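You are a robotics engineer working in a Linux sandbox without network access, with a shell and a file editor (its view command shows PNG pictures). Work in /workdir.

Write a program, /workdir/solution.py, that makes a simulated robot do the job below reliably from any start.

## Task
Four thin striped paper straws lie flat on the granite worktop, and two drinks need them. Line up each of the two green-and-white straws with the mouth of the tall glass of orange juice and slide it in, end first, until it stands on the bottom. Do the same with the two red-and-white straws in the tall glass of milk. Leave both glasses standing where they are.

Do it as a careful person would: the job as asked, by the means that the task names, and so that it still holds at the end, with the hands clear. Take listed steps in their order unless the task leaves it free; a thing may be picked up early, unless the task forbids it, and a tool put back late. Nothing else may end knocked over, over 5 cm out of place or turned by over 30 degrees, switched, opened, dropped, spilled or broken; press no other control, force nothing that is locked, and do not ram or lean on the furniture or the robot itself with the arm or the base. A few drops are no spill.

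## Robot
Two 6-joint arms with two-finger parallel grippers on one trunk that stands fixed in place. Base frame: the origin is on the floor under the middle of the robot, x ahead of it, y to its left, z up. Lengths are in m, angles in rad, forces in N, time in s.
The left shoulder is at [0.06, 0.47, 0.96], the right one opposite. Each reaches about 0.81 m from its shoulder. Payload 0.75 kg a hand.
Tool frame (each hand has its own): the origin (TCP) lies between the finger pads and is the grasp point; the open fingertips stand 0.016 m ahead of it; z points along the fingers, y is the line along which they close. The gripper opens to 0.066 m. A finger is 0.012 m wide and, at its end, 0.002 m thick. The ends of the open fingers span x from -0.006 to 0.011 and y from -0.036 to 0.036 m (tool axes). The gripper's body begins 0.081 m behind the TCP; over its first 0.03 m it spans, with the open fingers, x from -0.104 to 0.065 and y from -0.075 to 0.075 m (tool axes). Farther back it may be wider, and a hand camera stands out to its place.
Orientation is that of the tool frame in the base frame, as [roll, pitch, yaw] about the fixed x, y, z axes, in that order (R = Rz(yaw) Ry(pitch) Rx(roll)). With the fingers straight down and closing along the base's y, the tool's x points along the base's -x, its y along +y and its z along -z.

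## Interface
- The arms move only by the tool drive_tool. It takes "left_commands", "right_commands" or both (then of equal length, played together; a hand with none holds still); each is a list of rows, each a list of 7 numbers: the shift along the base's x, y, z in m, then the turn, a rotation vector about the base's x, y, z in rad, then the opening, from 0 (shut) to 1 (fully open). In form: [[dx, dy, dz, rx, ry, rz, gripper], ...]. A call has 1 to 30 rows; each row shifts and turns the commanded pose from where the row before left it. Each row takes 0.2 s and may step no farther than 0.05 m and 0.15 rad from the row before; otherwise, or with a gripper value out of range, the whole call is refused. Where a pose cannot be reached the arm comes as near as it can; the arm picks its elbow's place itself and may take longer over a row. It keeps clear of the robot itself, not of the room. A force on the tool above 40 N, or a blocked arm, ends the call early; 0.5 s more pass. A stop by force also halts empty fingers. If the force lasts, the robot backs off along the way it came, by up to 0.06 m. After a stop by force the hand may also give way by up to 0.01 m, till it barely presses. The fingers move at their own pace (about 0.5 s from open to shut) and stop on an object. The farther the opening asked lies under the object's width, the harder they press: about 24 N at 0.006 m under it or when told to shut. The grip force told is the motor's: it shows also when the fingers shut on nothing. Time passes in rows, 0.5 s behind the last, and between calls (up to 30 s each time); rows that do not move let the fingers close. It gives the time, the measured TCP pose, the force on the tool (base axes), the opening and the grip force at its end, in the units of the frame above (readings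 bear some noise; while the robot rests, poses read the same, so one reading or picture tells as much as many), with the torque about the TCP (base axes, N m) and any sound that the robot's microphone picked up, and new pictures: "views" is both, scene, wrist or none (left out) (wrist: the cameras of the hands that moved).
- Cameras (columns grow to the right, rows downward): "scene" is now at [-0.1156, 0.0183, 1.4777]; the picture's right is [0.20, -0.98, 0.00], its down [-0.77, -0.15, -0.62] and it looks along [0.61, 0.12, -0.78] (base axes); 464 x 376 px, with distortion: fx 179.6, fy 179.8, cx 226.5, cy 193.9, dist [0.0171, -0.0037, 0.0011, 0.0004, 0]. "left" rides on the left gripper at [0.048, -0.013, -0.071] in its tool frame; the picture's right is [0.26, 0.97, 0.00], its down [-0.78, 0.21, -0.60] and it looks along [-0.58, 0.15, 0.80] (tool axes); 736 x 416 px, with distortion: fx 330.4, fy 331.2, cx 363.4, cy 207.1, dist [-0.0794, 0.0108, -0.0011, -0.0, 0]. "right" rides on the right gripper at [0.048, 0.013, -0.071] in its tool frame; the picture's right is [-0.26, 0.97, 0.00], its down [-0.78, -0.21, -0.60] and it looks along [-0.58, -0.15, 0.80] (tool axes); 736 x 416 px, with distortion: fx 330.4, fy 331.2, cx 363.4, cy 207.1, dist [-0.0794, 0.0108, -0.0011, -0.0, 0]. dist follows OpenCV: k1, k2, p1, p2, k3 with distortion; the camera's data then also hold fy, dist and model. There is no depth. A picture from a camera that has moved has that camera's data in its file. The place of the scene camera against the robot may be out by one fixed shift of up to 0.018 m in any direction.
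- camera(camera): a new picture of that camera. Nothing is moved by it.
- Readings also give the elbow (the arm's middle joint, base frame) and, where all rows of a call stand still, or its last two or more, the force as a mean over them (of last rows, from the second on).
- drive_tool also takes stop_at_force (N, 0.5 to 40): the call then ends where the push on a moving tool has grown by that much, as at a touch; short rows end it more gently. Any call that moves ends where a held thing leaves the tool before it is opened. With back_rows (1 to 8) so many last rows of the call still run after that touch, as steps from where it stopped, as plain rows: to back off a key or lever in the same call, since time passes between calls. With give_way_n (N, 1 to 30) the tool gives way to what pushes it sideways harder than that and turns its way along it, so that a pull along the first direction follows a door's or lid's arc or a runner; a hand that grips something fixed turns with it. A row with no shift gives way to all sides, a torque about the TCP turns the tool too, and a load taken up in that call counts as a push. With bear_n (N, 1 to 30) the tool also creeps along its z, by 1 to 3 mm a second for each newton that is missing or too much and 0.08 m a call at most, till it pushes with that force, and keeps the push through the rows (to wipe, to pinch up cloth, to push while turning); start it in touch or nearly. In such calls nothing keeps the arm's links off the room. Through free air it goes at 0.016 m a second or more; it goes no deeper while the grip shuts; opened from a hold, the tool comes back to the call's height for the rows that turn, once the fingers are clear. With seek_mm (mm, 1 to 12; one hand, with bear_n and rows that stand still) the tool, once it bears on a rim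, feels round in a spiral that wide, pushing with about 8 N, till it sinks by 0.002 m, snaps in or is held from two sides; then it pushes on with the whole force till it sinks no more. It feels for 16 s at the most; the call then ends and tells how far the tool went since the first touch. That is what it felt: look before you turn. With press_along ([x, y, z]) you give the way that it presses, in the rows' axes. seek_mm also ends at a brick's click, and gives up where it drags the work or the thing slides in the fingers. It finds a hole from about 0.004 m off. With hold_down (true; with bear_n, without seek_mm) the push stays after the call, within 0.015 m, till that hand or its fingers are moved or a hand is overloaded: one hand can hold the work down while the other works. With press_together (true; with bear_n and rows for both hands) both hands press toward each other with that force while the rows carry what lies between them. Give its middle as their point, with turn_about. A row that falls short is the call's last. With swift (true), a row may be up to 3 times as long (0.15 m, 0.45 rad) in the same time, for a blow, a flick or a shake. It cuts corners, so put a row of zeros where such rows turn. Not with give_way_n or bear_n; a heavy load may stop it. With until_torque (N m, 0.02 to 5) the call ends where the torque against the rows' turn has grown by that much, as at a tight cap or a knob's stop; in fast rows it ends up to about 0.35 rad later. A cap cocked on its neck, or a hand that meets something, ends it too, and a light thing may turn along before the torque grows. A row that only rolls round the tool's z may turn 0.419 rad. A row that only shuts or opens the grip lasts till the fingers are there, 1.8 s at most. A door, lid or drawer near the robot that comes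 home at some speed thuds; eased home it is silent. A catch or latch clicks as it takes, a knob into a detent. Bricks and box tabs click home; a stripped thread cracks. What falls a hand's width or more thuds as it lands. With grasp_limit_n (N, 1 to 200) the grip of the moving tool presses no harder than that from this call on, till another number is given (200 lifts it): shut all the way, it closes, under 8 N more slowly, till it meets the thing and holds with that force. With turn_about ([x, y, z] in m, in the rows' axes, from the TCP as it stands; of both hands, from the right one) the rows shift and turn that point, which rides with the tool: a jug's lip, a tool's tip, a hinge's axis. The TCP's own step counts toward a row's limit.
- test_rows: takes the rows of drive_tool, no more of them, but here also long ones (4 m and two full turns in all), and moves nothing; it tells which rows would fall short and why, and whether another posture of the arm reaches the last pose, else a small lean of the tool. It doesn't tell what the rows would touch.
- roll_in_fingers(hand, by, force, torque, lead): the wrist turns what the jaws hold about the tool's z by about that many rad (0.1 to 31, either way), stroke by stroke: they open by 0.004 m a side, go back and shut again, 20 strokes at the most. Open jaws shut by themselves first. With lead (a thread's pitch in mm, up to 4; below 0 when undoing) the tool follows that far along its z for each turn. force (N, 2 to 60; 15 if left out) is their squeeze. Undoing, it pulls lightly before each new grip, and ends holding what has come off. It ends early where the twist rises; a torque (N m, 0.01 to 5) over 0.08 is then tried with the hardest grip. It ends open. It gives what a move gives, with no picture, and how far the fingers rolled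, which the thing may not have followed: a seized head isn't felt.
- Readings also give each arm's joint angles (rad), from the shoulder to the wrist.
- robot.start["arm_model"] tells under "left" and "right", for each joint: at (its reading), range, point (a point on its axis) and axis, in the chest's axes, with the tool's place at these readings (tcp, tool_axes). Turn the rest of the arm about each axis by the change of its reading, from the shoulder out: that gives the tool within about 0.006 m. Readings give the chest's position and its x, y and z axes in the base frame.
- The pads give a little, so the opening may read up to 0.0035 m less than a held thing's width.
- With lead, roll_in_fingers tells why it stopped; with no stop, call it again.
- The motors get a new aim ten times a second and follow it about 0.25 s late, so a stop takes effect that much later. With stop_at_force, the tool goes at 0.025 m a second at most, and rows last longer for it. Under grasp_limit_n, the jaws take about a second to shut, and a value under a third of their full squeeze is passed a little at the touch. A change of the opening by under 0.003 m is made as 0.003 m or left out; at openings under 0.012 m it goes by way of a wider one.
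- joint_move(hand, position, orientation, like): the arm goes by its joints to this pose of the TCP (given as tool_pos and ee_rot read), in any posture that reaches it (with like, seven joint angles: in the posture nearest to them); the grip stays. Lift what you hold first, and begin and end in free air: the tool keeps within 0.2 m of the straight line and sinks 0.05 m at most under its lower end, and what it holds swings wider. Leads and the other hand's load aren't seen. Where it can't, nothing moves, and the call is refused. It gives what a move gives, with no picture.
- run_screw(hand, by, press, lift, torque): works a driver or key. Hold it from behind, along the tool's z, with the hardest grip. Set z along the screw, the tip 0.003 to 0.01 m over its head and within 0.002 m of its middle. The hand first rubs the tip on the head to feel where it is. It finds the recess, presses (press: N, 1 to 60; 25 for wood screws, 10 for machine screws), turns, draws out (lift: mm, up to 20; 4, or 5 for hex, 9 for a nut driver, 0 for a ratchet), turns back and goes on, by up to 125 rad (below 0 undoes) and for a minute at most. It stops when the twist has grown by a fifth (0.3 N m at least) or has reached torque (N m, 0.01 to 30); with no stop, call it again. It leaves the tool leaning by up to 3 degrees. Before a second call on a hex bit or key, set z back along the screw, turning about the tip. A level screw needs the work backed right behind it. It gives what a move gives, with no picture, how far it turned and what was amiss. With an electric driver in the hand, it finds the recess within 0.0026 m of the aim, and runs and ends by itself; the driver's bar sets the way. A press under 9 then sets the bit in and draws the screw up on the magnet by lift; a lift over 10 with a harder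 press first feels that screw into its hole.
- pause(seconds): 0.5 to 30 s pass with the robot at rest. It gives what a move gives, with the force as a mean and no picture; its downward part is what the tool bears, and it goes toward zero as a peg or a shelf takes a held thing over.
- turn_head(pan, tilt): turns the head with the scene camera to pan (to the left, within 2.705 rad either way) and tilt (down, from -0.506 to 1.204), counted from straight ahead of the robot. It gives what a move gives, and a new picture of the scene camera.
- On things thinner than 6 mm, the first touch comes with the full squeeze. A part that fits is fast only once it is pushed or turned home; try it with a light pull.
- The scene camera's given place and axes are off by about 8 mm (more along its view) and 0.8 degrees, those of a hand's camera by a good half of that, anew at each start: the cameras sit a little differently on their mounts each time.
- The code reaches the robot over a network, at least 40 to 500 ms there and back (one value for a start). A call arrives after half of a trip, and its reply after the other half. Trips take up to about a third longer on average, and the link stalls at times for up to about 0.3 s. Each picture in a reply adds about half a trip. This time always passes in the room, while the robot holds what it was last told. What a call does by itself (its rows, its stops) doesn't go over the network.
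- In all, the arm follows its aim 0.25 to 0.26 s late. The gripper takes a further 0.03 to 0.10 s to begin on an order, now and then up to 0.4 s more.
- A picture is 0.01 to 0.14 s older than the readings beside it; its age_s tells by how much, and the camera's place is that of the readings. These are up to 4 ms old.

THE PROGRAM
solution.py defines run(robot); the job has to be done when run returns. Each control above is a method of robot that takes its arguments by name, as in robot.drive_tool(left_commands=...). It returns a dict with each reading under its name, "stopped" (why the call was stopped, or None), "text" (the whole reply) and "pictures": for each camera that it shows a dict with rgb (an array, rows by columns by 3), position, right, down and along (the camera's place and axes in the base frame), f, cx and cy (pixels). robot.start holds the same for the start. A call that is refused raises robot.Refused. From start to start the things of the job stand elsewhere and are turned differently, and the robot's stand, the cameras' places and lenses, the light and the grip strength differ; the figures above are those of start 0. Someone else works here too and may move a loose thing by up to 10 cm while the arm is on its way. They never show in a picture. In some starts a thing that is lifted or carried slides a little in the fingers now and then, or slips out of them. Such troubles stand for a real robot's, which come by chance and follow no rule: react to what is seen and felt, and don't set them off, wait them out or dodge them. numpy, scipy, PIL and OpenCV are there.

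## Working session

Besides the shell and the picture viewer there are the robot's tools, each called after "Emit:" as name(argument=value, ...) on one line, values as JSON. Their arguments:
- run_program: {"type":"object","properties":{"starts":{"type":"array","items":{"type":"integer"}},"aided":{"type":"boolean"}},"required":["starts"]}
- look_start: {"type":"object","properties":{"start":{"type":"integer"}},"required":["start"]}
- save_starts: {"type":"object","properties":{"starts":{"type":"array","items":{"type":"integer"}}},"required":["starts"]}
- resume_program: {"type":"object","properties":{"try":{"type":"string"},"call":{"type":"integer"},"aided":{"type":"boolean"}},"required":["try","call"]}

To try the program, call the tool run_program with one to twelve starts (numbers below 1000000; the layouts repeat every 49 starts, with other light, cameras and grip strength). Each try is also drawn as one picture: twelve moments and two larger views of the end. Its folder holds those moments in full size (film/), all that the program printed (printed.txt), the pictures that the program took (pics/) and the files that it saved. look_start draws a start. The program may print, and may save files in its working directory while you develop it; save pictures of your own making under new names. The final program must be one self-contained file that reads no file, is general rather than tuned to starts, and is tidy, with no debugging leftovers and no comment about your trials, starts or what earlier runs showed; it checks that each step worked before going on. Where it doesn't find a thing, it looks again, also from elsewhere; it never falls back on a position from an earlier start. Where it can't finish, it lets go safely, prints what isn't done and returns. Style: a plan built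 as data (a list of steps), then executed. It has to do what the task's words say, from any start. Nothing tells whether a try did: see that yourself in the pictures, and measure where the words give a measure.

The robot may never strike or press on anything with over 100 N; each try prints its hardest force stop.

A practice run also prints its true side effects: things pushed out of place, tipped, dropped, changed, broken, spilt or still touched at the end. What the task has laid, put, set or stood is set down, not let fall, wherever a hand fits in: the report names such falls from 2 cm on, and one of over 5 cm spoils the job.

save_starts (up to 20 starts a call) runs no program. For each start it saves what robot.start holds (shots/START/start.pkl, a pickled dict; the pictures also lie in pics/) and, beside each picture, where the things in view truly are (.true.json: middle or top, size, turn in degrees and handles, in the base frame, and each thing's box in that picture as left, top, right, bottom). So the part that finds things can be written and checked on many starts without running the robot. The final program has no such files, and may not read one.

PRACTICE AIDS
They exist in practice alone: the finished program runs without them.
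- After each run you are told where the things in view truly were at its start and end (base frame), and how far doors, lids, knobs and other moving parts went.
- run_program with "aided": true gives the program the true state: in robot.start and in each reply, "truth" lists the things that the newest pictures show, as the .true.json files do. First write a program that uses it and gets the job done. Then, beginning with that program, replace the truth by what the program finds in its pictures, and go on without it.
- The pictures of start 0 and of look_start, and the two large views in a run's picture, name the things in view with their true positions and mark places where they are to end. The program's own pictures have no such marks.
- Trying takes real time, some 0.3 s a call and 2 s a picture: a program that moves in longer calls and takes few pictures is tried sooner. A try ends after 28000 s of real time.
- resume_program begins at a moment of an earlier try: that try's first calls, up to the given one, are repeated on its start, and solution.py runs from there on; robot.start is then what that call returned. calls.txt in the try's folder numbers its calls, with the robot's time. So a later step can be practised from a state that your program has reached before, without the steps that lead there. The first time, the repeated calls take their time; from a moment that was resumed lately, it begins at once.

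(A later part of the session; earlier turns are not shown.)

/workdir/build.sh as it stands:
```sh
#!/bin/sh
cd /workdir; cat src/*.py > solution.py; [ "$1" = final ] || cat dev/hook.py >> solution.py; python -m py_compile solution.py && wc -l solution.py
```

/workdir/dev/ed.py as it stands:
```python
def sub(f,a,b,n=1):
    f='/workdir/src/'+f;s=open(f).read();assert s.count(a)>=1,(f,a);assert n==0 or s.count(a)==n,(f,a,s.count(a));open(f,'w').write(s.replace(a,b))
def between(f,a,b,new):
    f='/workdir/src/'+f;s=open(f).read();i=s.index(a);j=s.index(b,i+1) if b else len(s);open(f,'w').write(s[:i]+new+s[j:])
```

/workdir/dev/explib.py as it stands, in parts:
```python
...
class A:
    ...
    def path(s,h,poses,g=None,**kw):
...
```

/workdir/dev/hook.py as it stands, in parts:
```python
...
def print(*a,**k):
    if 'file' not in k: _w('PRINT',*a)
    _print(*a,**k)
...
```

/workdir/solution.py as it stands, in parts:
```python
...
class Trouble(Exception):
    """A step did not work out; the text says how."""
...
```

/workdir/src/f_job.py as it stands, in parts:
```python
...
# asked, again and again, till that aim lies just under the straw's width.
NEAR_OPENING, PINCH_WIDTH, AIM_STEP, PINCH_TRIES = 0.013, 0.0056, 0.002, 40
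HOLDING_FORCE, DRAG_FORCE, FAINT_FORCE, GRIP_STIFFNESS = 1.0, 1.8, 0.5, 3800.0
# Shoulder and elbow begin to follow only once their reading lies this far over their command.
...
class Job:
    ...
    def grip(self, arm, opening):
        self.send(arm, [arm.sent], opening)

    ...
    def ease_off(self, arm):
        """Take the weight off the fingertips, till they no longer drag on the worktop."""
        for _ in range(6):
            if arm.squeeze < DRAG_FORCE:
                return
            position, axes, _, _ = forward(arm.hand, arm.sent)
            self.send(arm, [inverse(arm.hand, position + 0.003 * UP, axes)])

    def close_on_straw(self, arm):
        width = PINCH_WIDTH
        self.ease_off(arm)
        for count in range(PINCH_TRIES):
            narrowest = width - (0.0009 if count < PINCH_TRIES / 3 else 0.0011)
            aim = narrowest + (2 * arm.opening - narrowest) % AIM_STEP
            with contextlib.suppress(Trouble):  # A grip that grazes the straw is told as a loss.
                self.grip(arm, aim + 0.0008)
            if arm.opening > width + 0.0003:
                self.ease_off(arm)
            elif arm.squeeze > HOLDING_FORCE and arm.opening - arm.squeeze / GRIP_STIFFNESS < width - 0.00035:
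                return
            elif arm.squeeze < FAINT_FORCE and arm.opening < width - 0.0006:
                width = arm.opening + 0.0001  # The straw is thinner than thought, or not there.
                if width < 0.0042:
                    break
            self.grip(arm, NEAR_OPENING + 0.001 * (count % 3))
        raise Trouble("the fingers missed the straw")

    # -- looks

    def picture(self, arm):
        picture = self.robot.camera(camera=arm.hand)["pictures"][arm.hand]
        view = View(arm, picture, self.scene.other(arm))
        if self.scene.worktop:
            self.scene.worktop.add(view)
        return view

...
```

Emit:
run_program(starts=[13,16,17,31,7,21,22,23], aided=true)

```text
start 13: the program ran to its end; ended at 1130 s after 1193 calls; force stops 0; side effects: none; picture: runs/035_start13/film.png
truly, at the start (base frame, m): paper straw middle [0.5, 0.25, 0.903], turned -90.0 degrees; glass top [0.556, 0.076, 0.914], turned -18.0 degrees; paper straw middle [0.383, 0.287, 0.903], turned -130.0 degrees; paper straw middle [0.373, -0.053, 0.903], turned -73.0 degrees; glass top [0.598, -0.079, 0.914], turned 0.0 degrees; paper straw middle [0.57, -0.183, 0.903], turned 17.0 degrees; tall glass middle [0.556, 0.076, 0.975], turned -18.0 degrees; tall glass middle [0.598, -0.079, 0.975], turned 0.0 degrees; top island storage unit drawer middle [0.502, -0.12, 0.78], slid to 0.0 (shut 0.0, open 0.475); top island utensil unit drawer middle [0.502, 0.98, 0.78], slid to 0.0 (shut 0.0, open 0.475)
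truly, at the end (base frame, m): paper straw middle [0.512, 0.248, 0.903], turned -95.0 degrees; glass top [0.556, 0.076, 0.914], turned -18.0 degrees; paper straw middle [0.387, 0.285, 0.903], turned -134.0 degrees; paper straw middle [0.369, -0.054, 0.903], turned -74.0 degrees; glass top [0.598, -0.079, 0.914], turned 0.0 degrees; paper straw middle [0.573, -0.19, 0.903], turned 16.0 degrees; dial middle [0.61, -0.33, 0.948], turned to 0.0 degrees (shut 0.0, open 355.0); tall glass middle [0.598, -0.079, 0.975], turned 0.0 degrees; kitchen timer middle [0.61, -0.33, 0.917], turned -80.0 degrees; top island storage unit drawer middle [0.502, -0.12, 0.78], slid to 0.0 (shut 0.0, open 0.475); kitchen scale tare button middle [0.73, -0.329, 0.919], slid to -0.0 (shut 0.0, open 0.002); tall glass middle [0.556, 0.076, 0.975], turned -18.0 degrees; kitchen scale middle [0.82, -0.28, 0.909], turned -94.0 degrees; second island storage unit drawer middle [0.502, -0.12, 0.636], slid to 0.0 (shut 0.0, open 0.475); teaspoon middle [0.88, -0.04, 0.907], turned -10.0 degrees
truly, parts that move: top island storage unit drawer slides from 0 (shut) to 475 (open) mm: 0 at the start, 0 to 0 on the way, 0 at the end; top island utensil unit drawer slides from 0 (shut) to 475 (open) mm: 0 at the start, 0 to 0 on the way, 0 at the end; dial turns from 0 (shut) to 355 (open) degrees: 0 at the start, 0 to 0 on the way, 0 at the end; kitchen scale tare button slides from 0 (shut) to 2 (open) mm: -0 at the start, -0 to -0 on the way, -0 at the end; right island crockery cupboard door turns from 0 (shut) to 108 (open) degrees: 0 at the start, 0 to 0 on the way, 0 at the end; peeler swivel turns from -30 (shut) to 30 (open) degrees: 18.7 at the start, 18.7 to 18.7 on the way, 18.7 at the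 end; second island storage unit drawer slides from 0 (shut) to 475 (open) mm: 0 at the start, 0 to 0 on the way, 0 at the end; third island storage unit drawer slides from 0 (shut) to 475 (open) mm: 0 at the start, 0 to 0 on the way, 0 at the end

start 16: the program ran to its end; ended at 814 s after 853 calls; force stops 0; side effects: none; picture: runs/035_start16/film.png
truly, at the start (base frame, m): paper straw middle [0.431, 0.321, 0.903], turned -70.0 degrees; glass top [0.574, 0.208, 0.914], turned 53.0 degrees; paper straw middle [0.328, 0.253, 0.903], turned -90.0 degrees; paper straw middle [0.348, -0.186, 0.903], turned 175.0 degrees; glass top [0.625, -0.025, 0.914], turned -139.0 degrees; paper straw middle [0.429, -0.263, 0.903], turned -3.0 degrees; tall glass middle [0.574, 0.208, 0.975], turned 53.0 degrees; tall glass middle [0.625, -0.025, 0.975], turned -139.0 degrees; top island storage unit drawer middle [0.502, -0.12, 0.78], slid to 0.0 (shut 0.0, open 0.475); dial middle [0.61, -0.33, 0.948], turned to 0.0 degrees (shut 0.0, open 355.0); kitchen timer middle [0.61, -0.33, 0.917], turned -80.0 degrees
truly, at the end (base frame, m): paper straw middle [0.437, 0.324, 0.903], turned -74.0 degrees; glass top [0.574, 0.208, 0.914], turned 53.0 degrees; paper straw middle [0.334, 0.257, 0.903], turned -94.0 degrees; paper straw middle [0.347, -0.193, 0.903], turned 174.0 degrees; glass top [0.625, -0.025, 0.914], turned -139.0 degrees; paper straw middle [0.427, -0.257, 0.903], turned -6.0 degrees; dial middle [0.61, -0.33, 0.948], turned to 0.0 degrees (shut 0.0, open 355.0); kitchen timer middle [0.61, -0.33, 0.917], turned -80.0 degrees; top island storage unit drawer middle [0.502, -0.12, 0.78], slid to 0.0 (shut 0.0, open 0.475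); tall glass middle [0.625, -0.025, 0.975], turned -139.0 degrees; kitchen scale middle [0.82, -0.28, 0.909], turned -94.0 degrees; second island storage unit drawer middle [0.502, -0.12, 0.636], slid to 0.0 (shut 0.0, open 0.475)
truly, parts that move: top island storage unit drawer slides from 0 (shut) to 475 (open) mm: 0 at the start, 0 to 0 on the way, 0 at the end; dial turns from 0 (shut) to 355 (open) degrees: 0 at the start, 0 to 0 on the way, 0 at the end; kitchen scale tare button slides from 0 (shut) to 2 (open) mm: -0 at the start, -0 to -0 on the way, -0 at the end; right island crockery cupboard door turns from 0 (shut) to 108 (open) degrees: 0 at the start, 0 to 0 on the way, 0 at the end; second island storage unit drawer slides from 0 (shut) to 475 (open) mm: 0 at the start, 0 to 0 on the way, 0 at the end

start 17: the program ran to its end; ended at 1934 s after 1741 calls; force stops 0; side effects: none; picture: runs/035_start17/film.png
truly, at the start (base frame, m): paper straw middle [0.469, 0.192, 0.903], turned -92.0 degrees; glass top [0.562, 0.135, 0.914], turned 65.0 degrees; paper straw middle [0.417, 0.289, 0.903], turned -103.0 degrees; paper straw middle [0.381, 0.001, 0.903], turned 100.0 degrees; glass top [0.474, -0.077, 0.914], turned 43.0 degrees; paper straw middle [0.51, -0.307, 0.903], turned -82.0 degrees; tall glass middle [0.474, -0.077, 0.975], turned 43.0 degrees; tall glass middle [0.562, 0.135, 0.975], turned 65.0 degrees; top island storage unit drawer middle [0.502, -0.12, 0.78], slid to 0.0 (shut 0.0, open 0.475); dial middle [0.61, -0.33, 0.948], turned to 0.0 degrees (shut 0.0, open 355.0); kitchen timer middle [0.61, -0.33, 0.917], turned -80.0 degrees
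truly, at the end (base frame, m): paper straw middle [0.465, 0.192, 0.903], turned -93.0 degrees; paper straw middle [0.419, 0.29, 0.903], turned -105.0 degrees; paper straw middle [0.378, 0.001, 0.903], turned 99.0 degrees; glass top [0.474, -0.077, 0.914], turned 43.0 degrees; paper straw middle [0.504, -0.308, 0.903], turned -84.0 degrees; tall glass middle [0.474, -0.077, 0.975], turned 43.0 degrees; tall glass middle [0.562, 0.135, 0.975], turned 65.0 degrees; top island storage unit drawer middle [0.502, -0.12, 0.78], slid to 0.0 (shut 0.0, open 0.475); second island storage unit drawer middle [0.502, -0.12, 0.636], slid to 0.0 (shut 0.0, open 0.475)
truly, parts that move: top island storage unit drawer slides from 0 (shut) to 475 (open) mm: 0 at the start, 0 to 0 on the way, 0 at the end; dial turns from 0 (shut) to 355 (open) degrees: 0 at the start, 0 to 0 on the way, 0 at the end; kitchen scale tare button slides from 0 (shut) to 2 (open) mm: -0 at the start, -0 to -0 on the way, -0 at the end; second island storage unit drawer slides from 0 (shut) to 475 (open) mm: 0 at the start, 0 to 0 on the way, 0 at the end; third island storage unit drawer slides from 0 (shut) to 475 (open) mm: 0 at the start, 0 to 0 on the way, 0 at the end

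start 31: the program ran to its end; ended at 1676 s after 1728 calls; force stops 0; side effects: none; picture: runs/035_start31/film.png
truly, at the start (base frame, m): paper straw middle [0.511, 0.231, 0.903], turned 114.0 degrees; glass top [0.675, 0.147, 0.914], turned 27.0 degrees; paper straw middle [0.515, 0.057, 0.903], turned 39.0 degrees; paper straw middle [0.46, -0.119, 0.903], turned -38.0 degrees; glass top [0.658, -0.026, 0.914], turned -91.0 degrees; paper straw middle [0.596, -0.235, 0.903], turned 11.0 degrees; tall glass middle [0.675, 0.147, 0.975], turned 27.0 degrees; tall glass middle [0.658, -0.026, 0.975], turned -91.0 degrees
truly, at the end (base frame, m): paper straw middle [0.509, 0.228, 0.903], turned 113.0 degrees; glass top [0.675, 0.147, 0.914], turned 27.0 degrees; paper straw middle [0.519, 0.049, 0.903], turned 34.0 degrees; paper straw middle [0.459, -0.123, 0.903], turned -39.0 degrees; glass top [0.658, -0.026, 0.914], turned -91.0 degrees; paper straw middle [0.6, -0.245, 0.903], turned 6.0 degrees; dial middle [0.71, -0.33, 0.948], turned to 0.0 degrees (shut 0.0, open 355.0); kitchen timer middle [0.71, -0.33, 0.917], turned -80.0 degrees; tall glass middle [0.658, -0.026, 0.975], turned -91.0 degrees; top island storage unit drawer middle [0.602, -0.12, 0.78], slid to 0.0 (shut 0.0, open 0.475); kitchen scale tare button middle [0.83, -0.329, 0.919], slid to -0.0 (shut 0.0, open 0.002); second island storage unit drawer middle [0.602, -0.12, 0.636], slid to 0.0 (shut 0.0, open 0.475); kitchen scale middle [0.92, -0.28, 0.909], turned -94.0 degrees; tall glass middle [0.675, 0.147, 0.975], turned 27.0 degrees
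truly, parts that move: dial turns from 0 (shut) to 355 (open) degrees: 0 at the start, 0 to 0 on the way, 0 at the end; top island storage unit drawer slides from 0 (shut) to 475 (open) mm: 0 at the start, 0 to 0 on the way, 0 at the end; second island storage unit drawer slides from 0 (shut) to 475 (open) mm: 0 at the start, 0 to 0 on the way, 0 at the end; right island crockery cupboard door turns from 0 (shut) to 108 (open) degrees: 0 at the start, 0 to 0 on the way, 0 at the end; kitchen scale tare button slides from 0 (shut) to 2 (open) mm: -0 at the start, -0 to -0 on the way, -0 at the end; third island storage unit drawer slides from 0 (shut) to 475 (open) mm: 0 at the start, 0 to 0 on the way, 0 at the end

start 7: the program ran to its end; ended at 1383 s after 1483 calls; force stops 0; side effects: none; picture: runs/035_start7/film.png
truly, at the start (base frame, m): paper straw middle [0.429, 0.18, 0.903], turned -178.0 degrees; glass top [0.588, 0.021, 0.914], turned -62.0 degrees; paper straw middle [0.358, 0.103, 0.903], turned 13.0 degrees; paper straw middle [0.387, -0.214, 0.903], turned -43.0 degrees; glass top [0.651, -0.082, 0.914], turned 148.0 degrees; paper straw middle [0.633, -0.241, 0.903], turned 81.0 degrees; tall glass middle [0.588, 0.021, 0.975], turned -62.0 degrees; top island storage unit drawer middle [0.502, -0.22, 0.78], slid to 0.0 (shut 0.0, open 0.475); tall glass middle [0.651, -0.082, 0.975], turned 148.0 degrees; dial middle [0.61, -0.43, 0.948], turned to 0.0 degrees (shut 0.0, open 355.0); kitchen timer middle [0.61, -0.43, 0.917], turned -80.0 degrees
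truly, at the end (base frame, m): paper straw middle [0.429, 0.181, 0.903], turned 180.0 degrees; glass top [0.588, 0.021, 0.914], turned -62.0 degrees; paper straw middle [0.36, 0.101, 0.903], turned 10.0 degrees; paper straw middle [0.384, -0.22, 0.903], turned -47.0 degrees; glass top [0.651, -0.082, 0.914], turned 148.0 degrees; paper straw middle [0.649, -0.242, 0.903], turned 77.0 degrees; dial middle [0.61, -0.43, 0.948], turned to 0.0 degrees (shut 0.0, open 355.0); kitchen timer middle [0.61, -0.43, 0.917], turned -80.0 degrees; kitchen scale tare button middle [0.73, -0.429, 0.919], slid to -0.0 (shut 0.0, open 0.002); kitchen scale middle [0.82, -0.38, 0.909], turned -94.0 degrees; tall glass middle [0.651, -0.082, 0.975], turned 148.0 degrees; top island storage unit drawer middle [0.502, -0.22, 0.78], slid to 0.0 (shut 0.0, open 0.475); teaspoon middle [0.88, -0.14, 0.907], turned -10.0 degrees; tall glass middle [0.588, 0.021, 0.975], turned -62.0 degrees; second island storage unit drawer middle [0.502, -0.22, 0.636], slid to 0.0 (shut 0.0, open 0.475); vegetable peeler middle [0.757, 0.06, 0.943], turned -150.0 degrees
truly, parts that move: top island storage unit drawer slides from 0 (shut) to 475 (open) mm: 0 at the start, 0 to 0 on the way, 0 at the end; dial turns from 0 (shut) to 355 (open) degrees: 0 at the start, 0 to 0 on the way, 0 at the end; kitchen scale tare button slides from 0 (shut) to 2 (open) mm: -0 at the start, -0 to -0 on the way, -0 at the end; right island crockery cupboard door turns from 0 (shut) to 108 (open) degrees: 0 at the start, 0 to 0 on the way, 0 at the end; second island storage unit drawer slides from 0 (shut) to 475 (open) mm: 0 at the start, 0 to 0 on the way, 0 at the end
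the fingers missed the straw
the fingers missed the straw
the fingers missed the straw
the fingers missed the straw

start 21: the program ran to its end; ended at 885 s after 914 calls; force stops 0; side effects: none; picture: runs/035_start21/film.png
truly, at the start (base frame, m): paper straw middle [0.514, 0.031, 0.903], turned 4.0 degrees; glass top [0.636, -0.097, 0.914], turned -30.0 degrees; paper straw middle [0.325, 0.118, 0.903], turned 76.0 degrees; paper straw middle [0.347, -0.122, 0.903], turned 88.0 degrees; glass top [0.434, -0.08, 0.914], turned -132.0 degrees; paper straw middle [0.583, -0.308, 0.903], turned -170.0 degrees; tall glass middle [0.434, -0.08, 0.975], turned -132.0 degrees; tall glass middle [0.636, -0.097, 0.975], turned -30.0 degrees; top island storage unit drawer middle [0.502, -0.22, 0.78], slid to 0.0 (shut 0.0, open 0.475); dial middle [0.61, -0.43, 0.948], turned to 0.0 degrees (shut 0.0, open 355.0); kitchen timer middle [0.61, -0.43, 0.917], turned -80.0 degrees
truly, at the end (base frame, m): paper straw middle [0.516, 0.027, 0.903], turned 2.0 degrees; glass top [0.636, -0.097, 0.914], turned -30.0 degrees; paper straw middle [0.333, 0.118, 0.903], turned 71.0 degrees; paper straw middle [0.351, -0.124, 0.903], turned 84.0 degrees; glass top [0.434, -0.08, 0.914], turned -132.0 degrees; paper straw middle [0.583, -0.31, 0.903], turned -173.0 degrees; dial middle [0.61, -0.43, 0.948], turned to 0.0 degrees (shut 0.0, open 355.0); kitchen timer middle [0.61, -0.43, 0.917], turned -80.0 degrees; top island storage unit drawer middle [0.502, -0.22, 0.78], slid to 0.0 (shut 0.0, open 0.475); tall glass middle [0.434, -0.08, 0.975], turned -132.0 degrees; tall glass middle [0.636, -0.097, 0.975], turned -30.0 degrees; kitchen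 scale middle [0.82, -0.38, 0.909], turned -94.0 degrees; second island storage unit drawer middle [0.502, -0.22, 0.636], slid to 0.0 (shut 0.0, open 0.475)
truly, parts that move: top island storage unit drawer slides from 0 (shut) to 475 (open) mm: 0 at the start, 0 to 0 on the way, 0 at the end; dial turns from 0 (shut) to 355 (open) degrees: 0 at the start, 0 to 0 on the way, 0 at the end; kitchen scale tare button slides from 0 (shut) to 2 (open) mm: -0 at the start, -0 to -0 on the way, -0 at the end; second island storage unit drawer slides from 0 (shut) to 475 (open) mm: 0 at the start, 0 to 0 on the way, 0 at the end; right island crockery cupboard door turns from 0 (shut) to 108 (open) degrees: 0 at the start, 0 to 0 on the way, 0 at the end; third island storage unit drawer slides from 0 (shut) to 475 (open) mm: 0 at the start, 0 to 0 on the way, 0 at the end

start 22: the program ran to its end; ended at 1205 s after 1157 calls; force stops 0; side effects: none; picture: runs/035_start22/film.png
truly, at the start (base frame, m): paper straw middle [0.48, 0.318, 0.903], turned -97.0 degrees; glass top [0.62, 0.219, 0.914], turned 106.0 degrees; paper straw middle [0.406, 0.313, 0.903], turned -94.0 degrees; paper straw middle [0.401, 0.006, 0.903], turned -69.0 degrees; glass top [0.586, 0.051, 0.914], turned -117.0 degrees; paper straw middle [0.614, -0.157, 0.903], turned 133.0 degrees; tall glass middle [0.586, 0.051, 0.975], turned -117.0 degrees; tall glass middle [0.62, 0.219, 0.975], turned 106.0 degrees; top island storage unit drawer middle [0.502, -0.07, 0.78], slid to 0.0 (shut 0.0, open 0.475); dial middle [0.61, -0.28, 0.948], turned to 0.0 degrees (shut 0.0, open 355.0); kitchen timer middle [0.61, -0.28, 0.917], turned -80.0 degrees
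truly, at the end (base frame, m): paper straw middle [0.48, 0.32, 0.903], turned -99.0 degrees; paper straw middle [0.407, 0.314, 0.903], turned -96.0 degrees; paper straw middle [0.392, 0.002, 0.903], turned -72.0 degrees; paper straw middle [0.615, -0.157, 0.903], turned 131.0 degrees; tall glass middle [0.586, 0.051, 0.975], turned -117.0 degrees; tall glass middle [0.62, 0.219, 0.975], turned 106.0 degrees; top island storage unit drawer middle [0.502, -0.07, 0.78], slid to 0.0 (shut 0.0, open 0.475); second island storage unit drawer middle [0.502, -0.07, 0.636], slid to 0.0 (shut 0.0, open 0.475); dial middle [0.61, -0.28, 0.948], turned to 0.0 degrees (shut 0.0, open 355.0); kitchen timer middle [0.61, -0.28, 0.917], turned -80.0 degrees
truly, parts that move: top island storage unit drawer slides from 0 (shut) to 475 (open) mm: 0 at the start, 0 to 0 on the way, 0 at the end; dial turns from 0 (shut) to 355 (open) degrees: 0 at the start, 0 to 0 on the way, 0 at the end; kitchen scale tare button slides from 0 (shut) to 2 (open) mm: -0 at the start, -0 to -0 on the way, -0 at the end; second island storage unit drawer slides from 0 (shut) to 475 (open) mm: 0 at the start, 0 to 0 on the way, 0 at the end; third island storage unit drawer slides from 0 (shut) to 475 (open) mm: 0 at the start, 0 to 0 on the way, 0 at the end
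the fingers missed the straw
the fingers missed the straw

start 23: the program ran to its end; ended at 1311 s after 1364 calls; force stops 0; side effects: none; picture: runs/035_start23/film.png
truly, at the start (base frame, m): paper straw middle [0.5, 0.25, 0.903], turned -90.0 degrees; glass top [0.52, -0.01, 0.914], turned -61.0 degrees; paper straw middle [0.352, 0.28, 0.903], turned -163.0 degrees; paper straw middle [0.387, 0.012, 0.903], turned 81.0 degrees; glass top [0.658, -0.06, 0.914], turned 177.0 degrees; paper straw middle [0.406, -0.248, 0.903], turned 10.0 degrees; tall glass middle [0.52, -0.01, 0.975], turned -61.0 degrees; top island storage unit drawer middle [0.502, -0.12, 0.78], slid to 0.0 (shut 0.0, open 0.475); tall glass middle [0.658, -0.06, 0.975], turned 177.0 degrees; top island utensil unit drawer middle [0.503, 0.98, 0.78], slid to 0.0 (shut 0.0, open 0.475); dial middle [0.61, -0.33, 0.948], turned to 0.0 degrees (shut 0.0, open 355.0)
truly, at the end (base frame, m): paper straw middle [0.506, 0.252, 0.903], turned -93.0 degrees; glass top [0.52, -0.01, 0.914], turned -61.0 degrees; paper straw middle [0.352, 0.279, 0.903], turned -167.0 degrees; paper straw middle [0.39, 0.013, 0.903], turned 80.0 degrees; glass top [0.658, -0.06, 0.914], turned 177.0 degrees; paper straw middle [0.405, -0.253, 0.903], turned 9.0 degrees; dial middle [0.61, -0.33, 0.948], turned to 0.0 degrees (shut 0.0, open 355.0); kitchen timer middle [0.61, -0.33, 0.917], turned -80.0 degrees; top island storage unit drawer middle [0.502, -0.12, 0.78], slid to 0.0 (shut 0.0, open 0.475); tall glass middle [0.52, -0.01, 0.975], turned -61.0 degrees; tall glass middle [0.658, -0.06, 0.975], turned 177.0 degrees; second island storage unit drawer middle [0.502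, -0.12, 0.636], slid to 0.0 (shut 0.0, open 0.475)
truly, parts that move: top island storage unit drawer slides from 0 (shut) to 475 (open) mm: 0 at the start, 0 to 0 on the way, 0 at the end; top island utensil unit drawer slides from 0 (shut) to 475 (open) mm: 0 at the start, 0 to 0 on the way, 0 at the end; dial turns from 0 (shut) to 355 (open) degrees: 0 at the start, 0 to 0 on the way, 0 at the end; kitchen scale tare button slides from 0 (shut) to 2 (open) mm: -0 at the start, -0 to -0 on the way, -0 at the end; peeler swivel turns from -30 (shut) to 30 (open) degrees: 18.7 at the start, 18.7 to 18.7 on the way, 18.7 at the end; right island crockery cupboard door turns from 0 (shut) to 108 (open) degrees: 0 at the start, 0 to 0 on the way, 0 at the end; second island storage unit drawer slides from 0 (shut) to 475 (open) mm: 0 at the start, 0 to 0 on the way, 0 at the end; third island storage unit drawer slides from 0 (shut) to 475 (open) mm: 0 at the start, 0 to 0 on the way, 0 at the end
the fingers missed the straw
the fingers missed the straw
```

```bash
cd /workdir; python dev/t48.py 035 12 | cut -c1-420; python - <<'E'
import pickle,glob,numpy as np,collections
for d in sorted(glob.glob('/workdir/runs/035_start*')):
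    S=pickle.load(open(d+'/ser.pkl','rb'));EV=pickle.load(open(d+'/log.pkl','rb'))[0]
    C=collections.defaultdict(list);N=[]
    for col,k,a,b,n0,n1,ok,h in S:
        n=0
        for i in range(n0+1,n1+1):
            _,kw,r=EV[i];R=np.array(kw[h+'_commands']);g=R[-1,-1]*66
            if g<10 and np.abs(R[:,:3]).sum()<1e-5: C[round(g-.8,1)].append((r[h+'_opening']*1e3,r[h+'_grasp_force']));n+=1
        N.append(n)
    print(d[-7:],'n',np.percentile(N,[25,50,75,95]),' | '.join('%.1f:%d %.1f/%.1f'%(a,len(v),*np.median(v,0)) for a,v in sorted(C.items())))
E
```

```text
start13 l 2 roll 0 pitch 0 f0 3.5 True 5 e13.4/1.6(+0.1) [13.4]5.6:4.8/0.0*1.5s [11.9]6.6:7.7/0.1 [13.4]5.6:5.3/0.6 [14.7]6.2:5.5/0.7 [12.1]5.0:4.6/1.1  
start21 r 5 roll -0 pitch -10 f0 0.1 True 4 [13.5]5.8:6.7/0.0*1.4s [12.7]6.2:5.4/0.3 [13.5]5.8:5.4/0.9 [15.4]5.6:5.4/1.6  
start22 r 3 roll 15 pitch -19 f0 0.5 False 19 [12.9]6.6:6.3/0.2 [12.3]7.4:6.1/0.0 [12.3]7.4:6.1/0.1 [13.3]7.4:6.1/0.1 [11.2]7.2:6.1/0.1 [12.3]7.4:6.7/0.2 [14.6]6.0:5.7/0.9 [12.7]6.2:5.3/0.2 [14.3]7.4:6.7/0.0 [14.6]6.0:5.3/0.1 [13.3]7.4:6.7/0.1 [13.7]6.2:5.3/0.1 [15.4]5.6:4.7/0.3 [12.7]6.2:5.3/0.1 ... [13.5]5.8:4.9/0.1 [14.1]5.0:6.1/0.1 [15.0]4.8:4.0/0.0
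start22 l 5 roll -0 pitch 0 f0 0.1 False 15 [13.5]5.8:6.8/0.1 [12.7]6.2:5.5/0.0 [13.7]6.2:5.1/0.1 [15.2]7.2:6.5/0.1 [13.5]5.8:4.7/0.1 [13.9]6.6:5.7/0.0 [14.6]6.0:5.5/0.5 [12.5]5.8:5.1/0.0 [14.3]5.4:4.4/0.0 [15.4]5.6:4.7/0.1 [12.7]6.2:5.5/0.8 [13.7]6.2:5.3/0.1 [15.4]5.6:6.5/0.1 [12.5]5.8:4.9/0.1 ... [13.9]4.6:3.8/0.0
start23 l 4 roll -0 pitch 0 f0 0.1 False 39 [13.3]7.4:6.5/0.1 [12.7]6.2:7.1/0.0 [13.9]6.6:6.2/0.0 [15.2]7.2:6.5/0.1 [13.3]7.4:6.8/0.1 [13.9]6.6:5.6/0.1 [14.6]6.0:5.3/0.1 [13.3]7.4:6.5/0.1 [13.6]6.0:5.3/0.1 [15.2]7.2:6.5/0.0 [13.3]7.4:6.8/0.1 [13.9]6.6:5.6/0.1 [14.6]6.0:5.3/0.1 [13.3]7.4:6.5/0.0 ... [15.2]7.2:6.5/0.0 [13.3]5.4:4.7/0.0 [13.9]4.6:3.7/0.1
start23 l 6 roll -1 pitch 1 f0 0.0 False 40 [13.3]7.4:6.5/0.0 [12.4]5.6:5.3/0.6 [14.3]7.4:6.8/0.1 [14.9]6.6:5.6/0.0 [12.7]6.2:5.6/0.2 [13.6]6.0:5.3/0.9 [15.5]5.8:6.8/0.0 [12.7]6.2:5.6/0.1 [13.6]6.0:5.0/0.0 [15.2]7.2:6.2/0.0 [13.3]7.4:6.5/0.1 [14.6]6.0:6.8/0.0 [14.9]6.6:5.9/0.0 [12.7]6.2:5.6/0.1 ... [13.0]4.8:5.6/0.1 [13.6]6.0:5.3/0.0 [15.5]5.8:4.7/0.1
start31 l 3 roll -15 pitch 0 f0 1.2 True 28 [13.6]6.0:6.6/0.2*1.8s [12.9]6.6:7.3/0.0 [14.0]6.8:7.7/0.2 [14.0]6.8:5.6/0.1 [12.3]7.4:8.4/0.1 [14.0]6.8:5.9/0.1 [14.0]6.8:6.3/0.2 [12.3]7.4:6.6/0.1 [12.9]6.6:5.9/0.0 [14.3]7.4:7.0/0.0 [12.3]7.4:6.6/0.1 [12.9]6.6:5.9/0.1 [14.3]7.4:6.6/0.0 [11.9]6.6:5.9/0.0 ... [12.6]6.0:5.3/0.1 [13.6]6.0:5.6/0.7 [14.0]4.8:4.6/1.9
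start31 l 2 roll -0 pitch -1 f0 1.9 True 14 e13.6/0.5(+0.1) [13.6]6.0:6.6/0.2*1.7s [12.6]6.0:5.6/0.8 [13.6]6.0:5.3/0.1 [15.0]6.8:5.9/0.1 [12.9]6.6:5.9/0.2 [13.6]6.0:5.3/0.5 [15.4]5.6:6.6/0.1 [12.3]7.4:6.6/0.5 [13.6]6.0:5.3/0.1 [15.0]6.8:5.9/0.0 [12.6]6.0:7.0/0.4 [14.0]6.8:6.3/0.5 [15.0]6.8:6.6/1.5 ... [12.6]6.0:5.9/2.6
_start7 r 4 roll 0 pitch 0 f0 3.0 True 28 e13.5/1.6(+0.1) [13.5]5.8:5.1/0.3*1.5s [12.9]6.6:6.0/0.3 [14.1]7.0:6.6/1.3 [15.3]7.4:7.2/1.7 [12.9]6.6:6.0/0.4 [13.8]6.4:6.0/0.1 [14.7]6.2:5.4/0.0 [13.5]5.8:6.6/0.1 [13.5]5.8:4.8/0.0 [14.4]5.6:5.1/0.1 [12.9]6.6:7.5/0.0 [13.8]6.4:7.2/0.0 [15.3]5.4:6.3/0.1 ... [12.3]5.4:6.3/0.1 [14.1]5.0:4.5/0.7 [15.0]4.8:4.5/1.3
_start7 r 5 roll 1 pitch 0 f0 0.1 False 40 [12.6]6.0:5.1/0.0 [12.9]6.6:5.4/0.0 [13.2]7.2:6.3/0.7 [15.0]6.8:6.0/0.0 [12.6]6.0:5.4/0.4 [14.1]7.0:6.3/0.6 [15.0]6.8:6.0/0.4 [12.6]6.0:5.7/1.2 [13.2]7.2:6.9/0.8 [14.7]6.2:7.8/2.3 e7.2/0.1(-0.1) [13.2]7.2:6.3/0.0 [14.4]5.6:6.6/0.8 [14.7]6.2:5.7/0.1 ... [13.2]5.2:4.5/0.3 [13.2]5.2:4.8/0.0 [14.4]5.6:4.8/0.0
_start7 r 6 roll 0 pitch 0 f0 1.6 False 40 [13.5]5.8:6.0/3.0 e5.1/0.7(-0.3) [12.9]6.6:6.0/0.1 [14.1]7.0:6.3/0.0 [15.6]6.0:6.9/0.1 [12.9]6.6:6.0/0.0 [13.8]6.4:6.0/0.2 [15.0]6.8:7.8/0.0 [12.9]6.6:7.5/0.1 [13.5]5.8:5.1/0.1 [15.0]6.8:5.7/0.0 [12.9]6.6:7.5/0.8 [13.5]5.8:5.4/0.0 [15.3]7.4:8.4/0.1 ... [13.2]5.2:4.5/0.6 [13.5]5.8:6.6/0.2 [14.4]5.6:4.8/0.1
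_start7 r 8 roll 0 pitch -0 f0 1.2 False 40 [12.9]6.6:6.6/2.3 e6.6/1.8(+0.0) e6.0/0.0(+0.0) [12.9]6.6:6.0/0.2 [14.1]7.0:7.8/0.1 [15.0]6.8:5.7/0.1 [12.9]6.6:5.7/0.1 [13.5]5.8:5.4/0.1 [15.3]7.4:6.6/0.1 [12.6]6.0:5.1/0.1 [14.1]7.0:6.0/0.0 [15.0]6.8:6.0/0.0 [13.2]7.2:6.3/0.2 [14.4]5.6:6.6/0.2 ... [12.6]6.0:5.4/0.1 [14.4]5.6:4.8/0.0 [14.7]6.2:5.4/0.0
320 ok 0.975 closings [ 2.    6.5  15.   19.   31.78] events 6.0 eases 0.925 rise ok [-0.5  0.1  0.2  0.6  2.1] f [1.1 1.5 2.4]
start13 n [ 3.   5.  12.5 19. ] 3.8:2 5.0/1.0 | 4.0:3 4.4/1.1 | 4.2:10 4.6/0.7 | 4.4:3 6.2/0.6 | 4.6:12 4.8/0.2 | 4.8:48 5.5/1.0 | 5.0:33 5.5/1.0 | 5.2:22 5.5/0.4 | 5.4:20 5.5/0.2 | 5.6:17 5.5/0.1 | 5.8:23 5.9/0.1 | 6.0:21 6.4/0.1 | 6.2:24 6.4/0.1 | 6.4:52 6.6/0.2 | 6.6:37 6.8/0.1
start16 n [ 2.    3.    5.   10.05] 4.8:20 5.4/1.5 | 5.0:19 5.4/1.3 | 5.2:12 5.5/1.0 | 5.4:16 5.6/0.6 | 5.6:19 5.6/0.2 | 5.8:13 6.1/0.2 | 6.0:15 6.5/0.1 | 6.2:27 6.5/0.2 | 6.4:9 6.7/0.1 | 6.6:17 6.7/0.1
start17 n [10.75 15.   19.5  29.25] 4.6:36 5.3/1.2 | 4.8:43 5.6/1.0 | 5.0:10 5.3/1.1 | 5.2:110 5.6/0.6 | 5.4:61 5.6/0.6 | 5.6:1 6.2/0.1 | 5.8:120 6.2/0.2 | 6.0:77 6.2/0.3 | 6.2:22 6.5/0.8 | 6.4:24 6.5/0.2 | 6.6:101 6.8/0.3
start21 n [ 2.75  4.    6.25 11.15] 4.8:24 5.4/1.5 | 5.0:36 5.4/1.2 | 5.2:13 5.4/1.2 | 5.4:36 5.7/0.5 | 5.6:17 5.9/0.4 | 5.8:5 5.9/0.0 | 6.0:21 6.2/0.1 | 6.2:8 6.5/0.2 | 6.4:30 6.7/0.3 | 6.6:7 6.7/0.1
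start22 n [ 4.   6.5 10.5 19. ] 3.8:1 3.8/0.0 | 4.0:1 4.0/0.0 | 4.2:1 6.1/0.1 | 4.6:3 5.3/1.2 | 4.8:26 5.3/1.1 | 5.0:68 5.5/0.9 | 5.2:18 5.5/0.7 | 5.4:53 5.7/0.4 | 5.6:12 5.7/0.1 | 5.8:31 5.9/0.1 | 6.0:10 6.2/0.1 | 6.2:31 6.5/0.2 | 6.4:16 6.5/0.1 | 6.6:46 6.7/0.1
start23 n [ 5.    8.   15.   22.85] 3.8:1 3.7/0.1 | 4.0:3 4.3/0.1 | 4.2:1 5.9/0.1 | 4.4:2 5.5/0.1 | 4.6:16 5.3/0.1 | 4.8:27 5.3/1.3 | 5.0:12 5.3/0.1 | 5.2:88 5.6/0.4 | 5.4:51 5.6/0.2 | 5.6:6 5.8/0.1 | 5.8:97 5.9/0.1 | 6.0:47 5.9/0.1 | 6.2:6 6.2/0.1 | 6.4:15 6.5/0.0 | 6.6:66 6.8/0.1
start31 n [12.  16.  19.  28.1] 4.0:8 4.8/1.9 | 4.6:37 5.3/1.0 | 4.8:13 5.3/0.5 | 5.0:1 5.3/0.0 | 5.2:154 5.6/0.3 | 5.4:55 5.6/0.2 | 5.8:87 5.9/0.1 | 6.0:102 6.3/0.1 | 6.6:144 6.6/0.1
_start7 n [ 3.   5.  17.5 40. ] 4.0:4 4.5/1.6 | 4.2:6 4.5/0.6 | 4.4:7 4.5/0.3 | 4.6:8 5.2/0.1 | 4.8:43 5.4/0.2 | 5.0:57 5.4/0.2 | 5.2:37 5.4/0.3 | 5.4:50 5.4/0.1 | 5.6:42 5.7/0.1 | 5.8:77 6.0/0.1 | 6.0:26 6.2/0.1 | 6.2:37 6.3/0.1 | 6.4:48 6.6/0.1 | 6.6:27 6.9/0.1
```

```bash
cd /workdir; python - <<'E'
import sys;sys.path.insert(0,'dev')
from ed import *
f='f_job.py'
between(f,'    def close_on_straw(self, arm):','    # -- looks','''    def close_on_straw(self, arm):
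        """Square the straw between the fingers without pressing it, then press it lightly."""
        width, squared = PINCH_WIDTH, False
        self.ease_off(arm)
        for count in range(PINCH_TRIES):
            narrowest = width - 0.001 if squared else width + 0.0002
            aim = narrowest + (2 * arm.opening - narrowest) % AIM_STEP
            with contextlib.suppress(Trouble):  # A grip that grazes the straw is told as a loss.
                self.grip(arm, max(aim + 0.0008, width))
            squared = squared or arm.opening < width + 0.00085
            if arm.opening > width + 0.00035:
                self.ease_off(arm)
            elif arm.squeeze > HOLDING_FORCE and arm.opening - arm.squeeze / GRIP_STIFFNESS < width - 0.0002:
                return
            elif arm.squeeze < FAINT_FORCE and arm.opening < width - 0.00055:
                width = arm.opening + 0.0001  # The straw is thinner than thought, or not there.
                if width < 0.0042:
                    break
            self.grip(arm, NEAR_OPENING + 0.001 * (count % 3))
        raise Trouble("the fingers missed the straw")

''')
sub(f,'1.0, 1.8, 0.5, 3800.0','1.0, 1.2, 0.5, 3800.0')
sub(f,'0.013, 0.0056, 0.002, 40','0.013, 0.0055, 0.002, 45')
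E
./build.sh; cat dev/exp_grip5.py >> solution.py; python -m py_compile solution.py
```

```text
1610 solution.py
```

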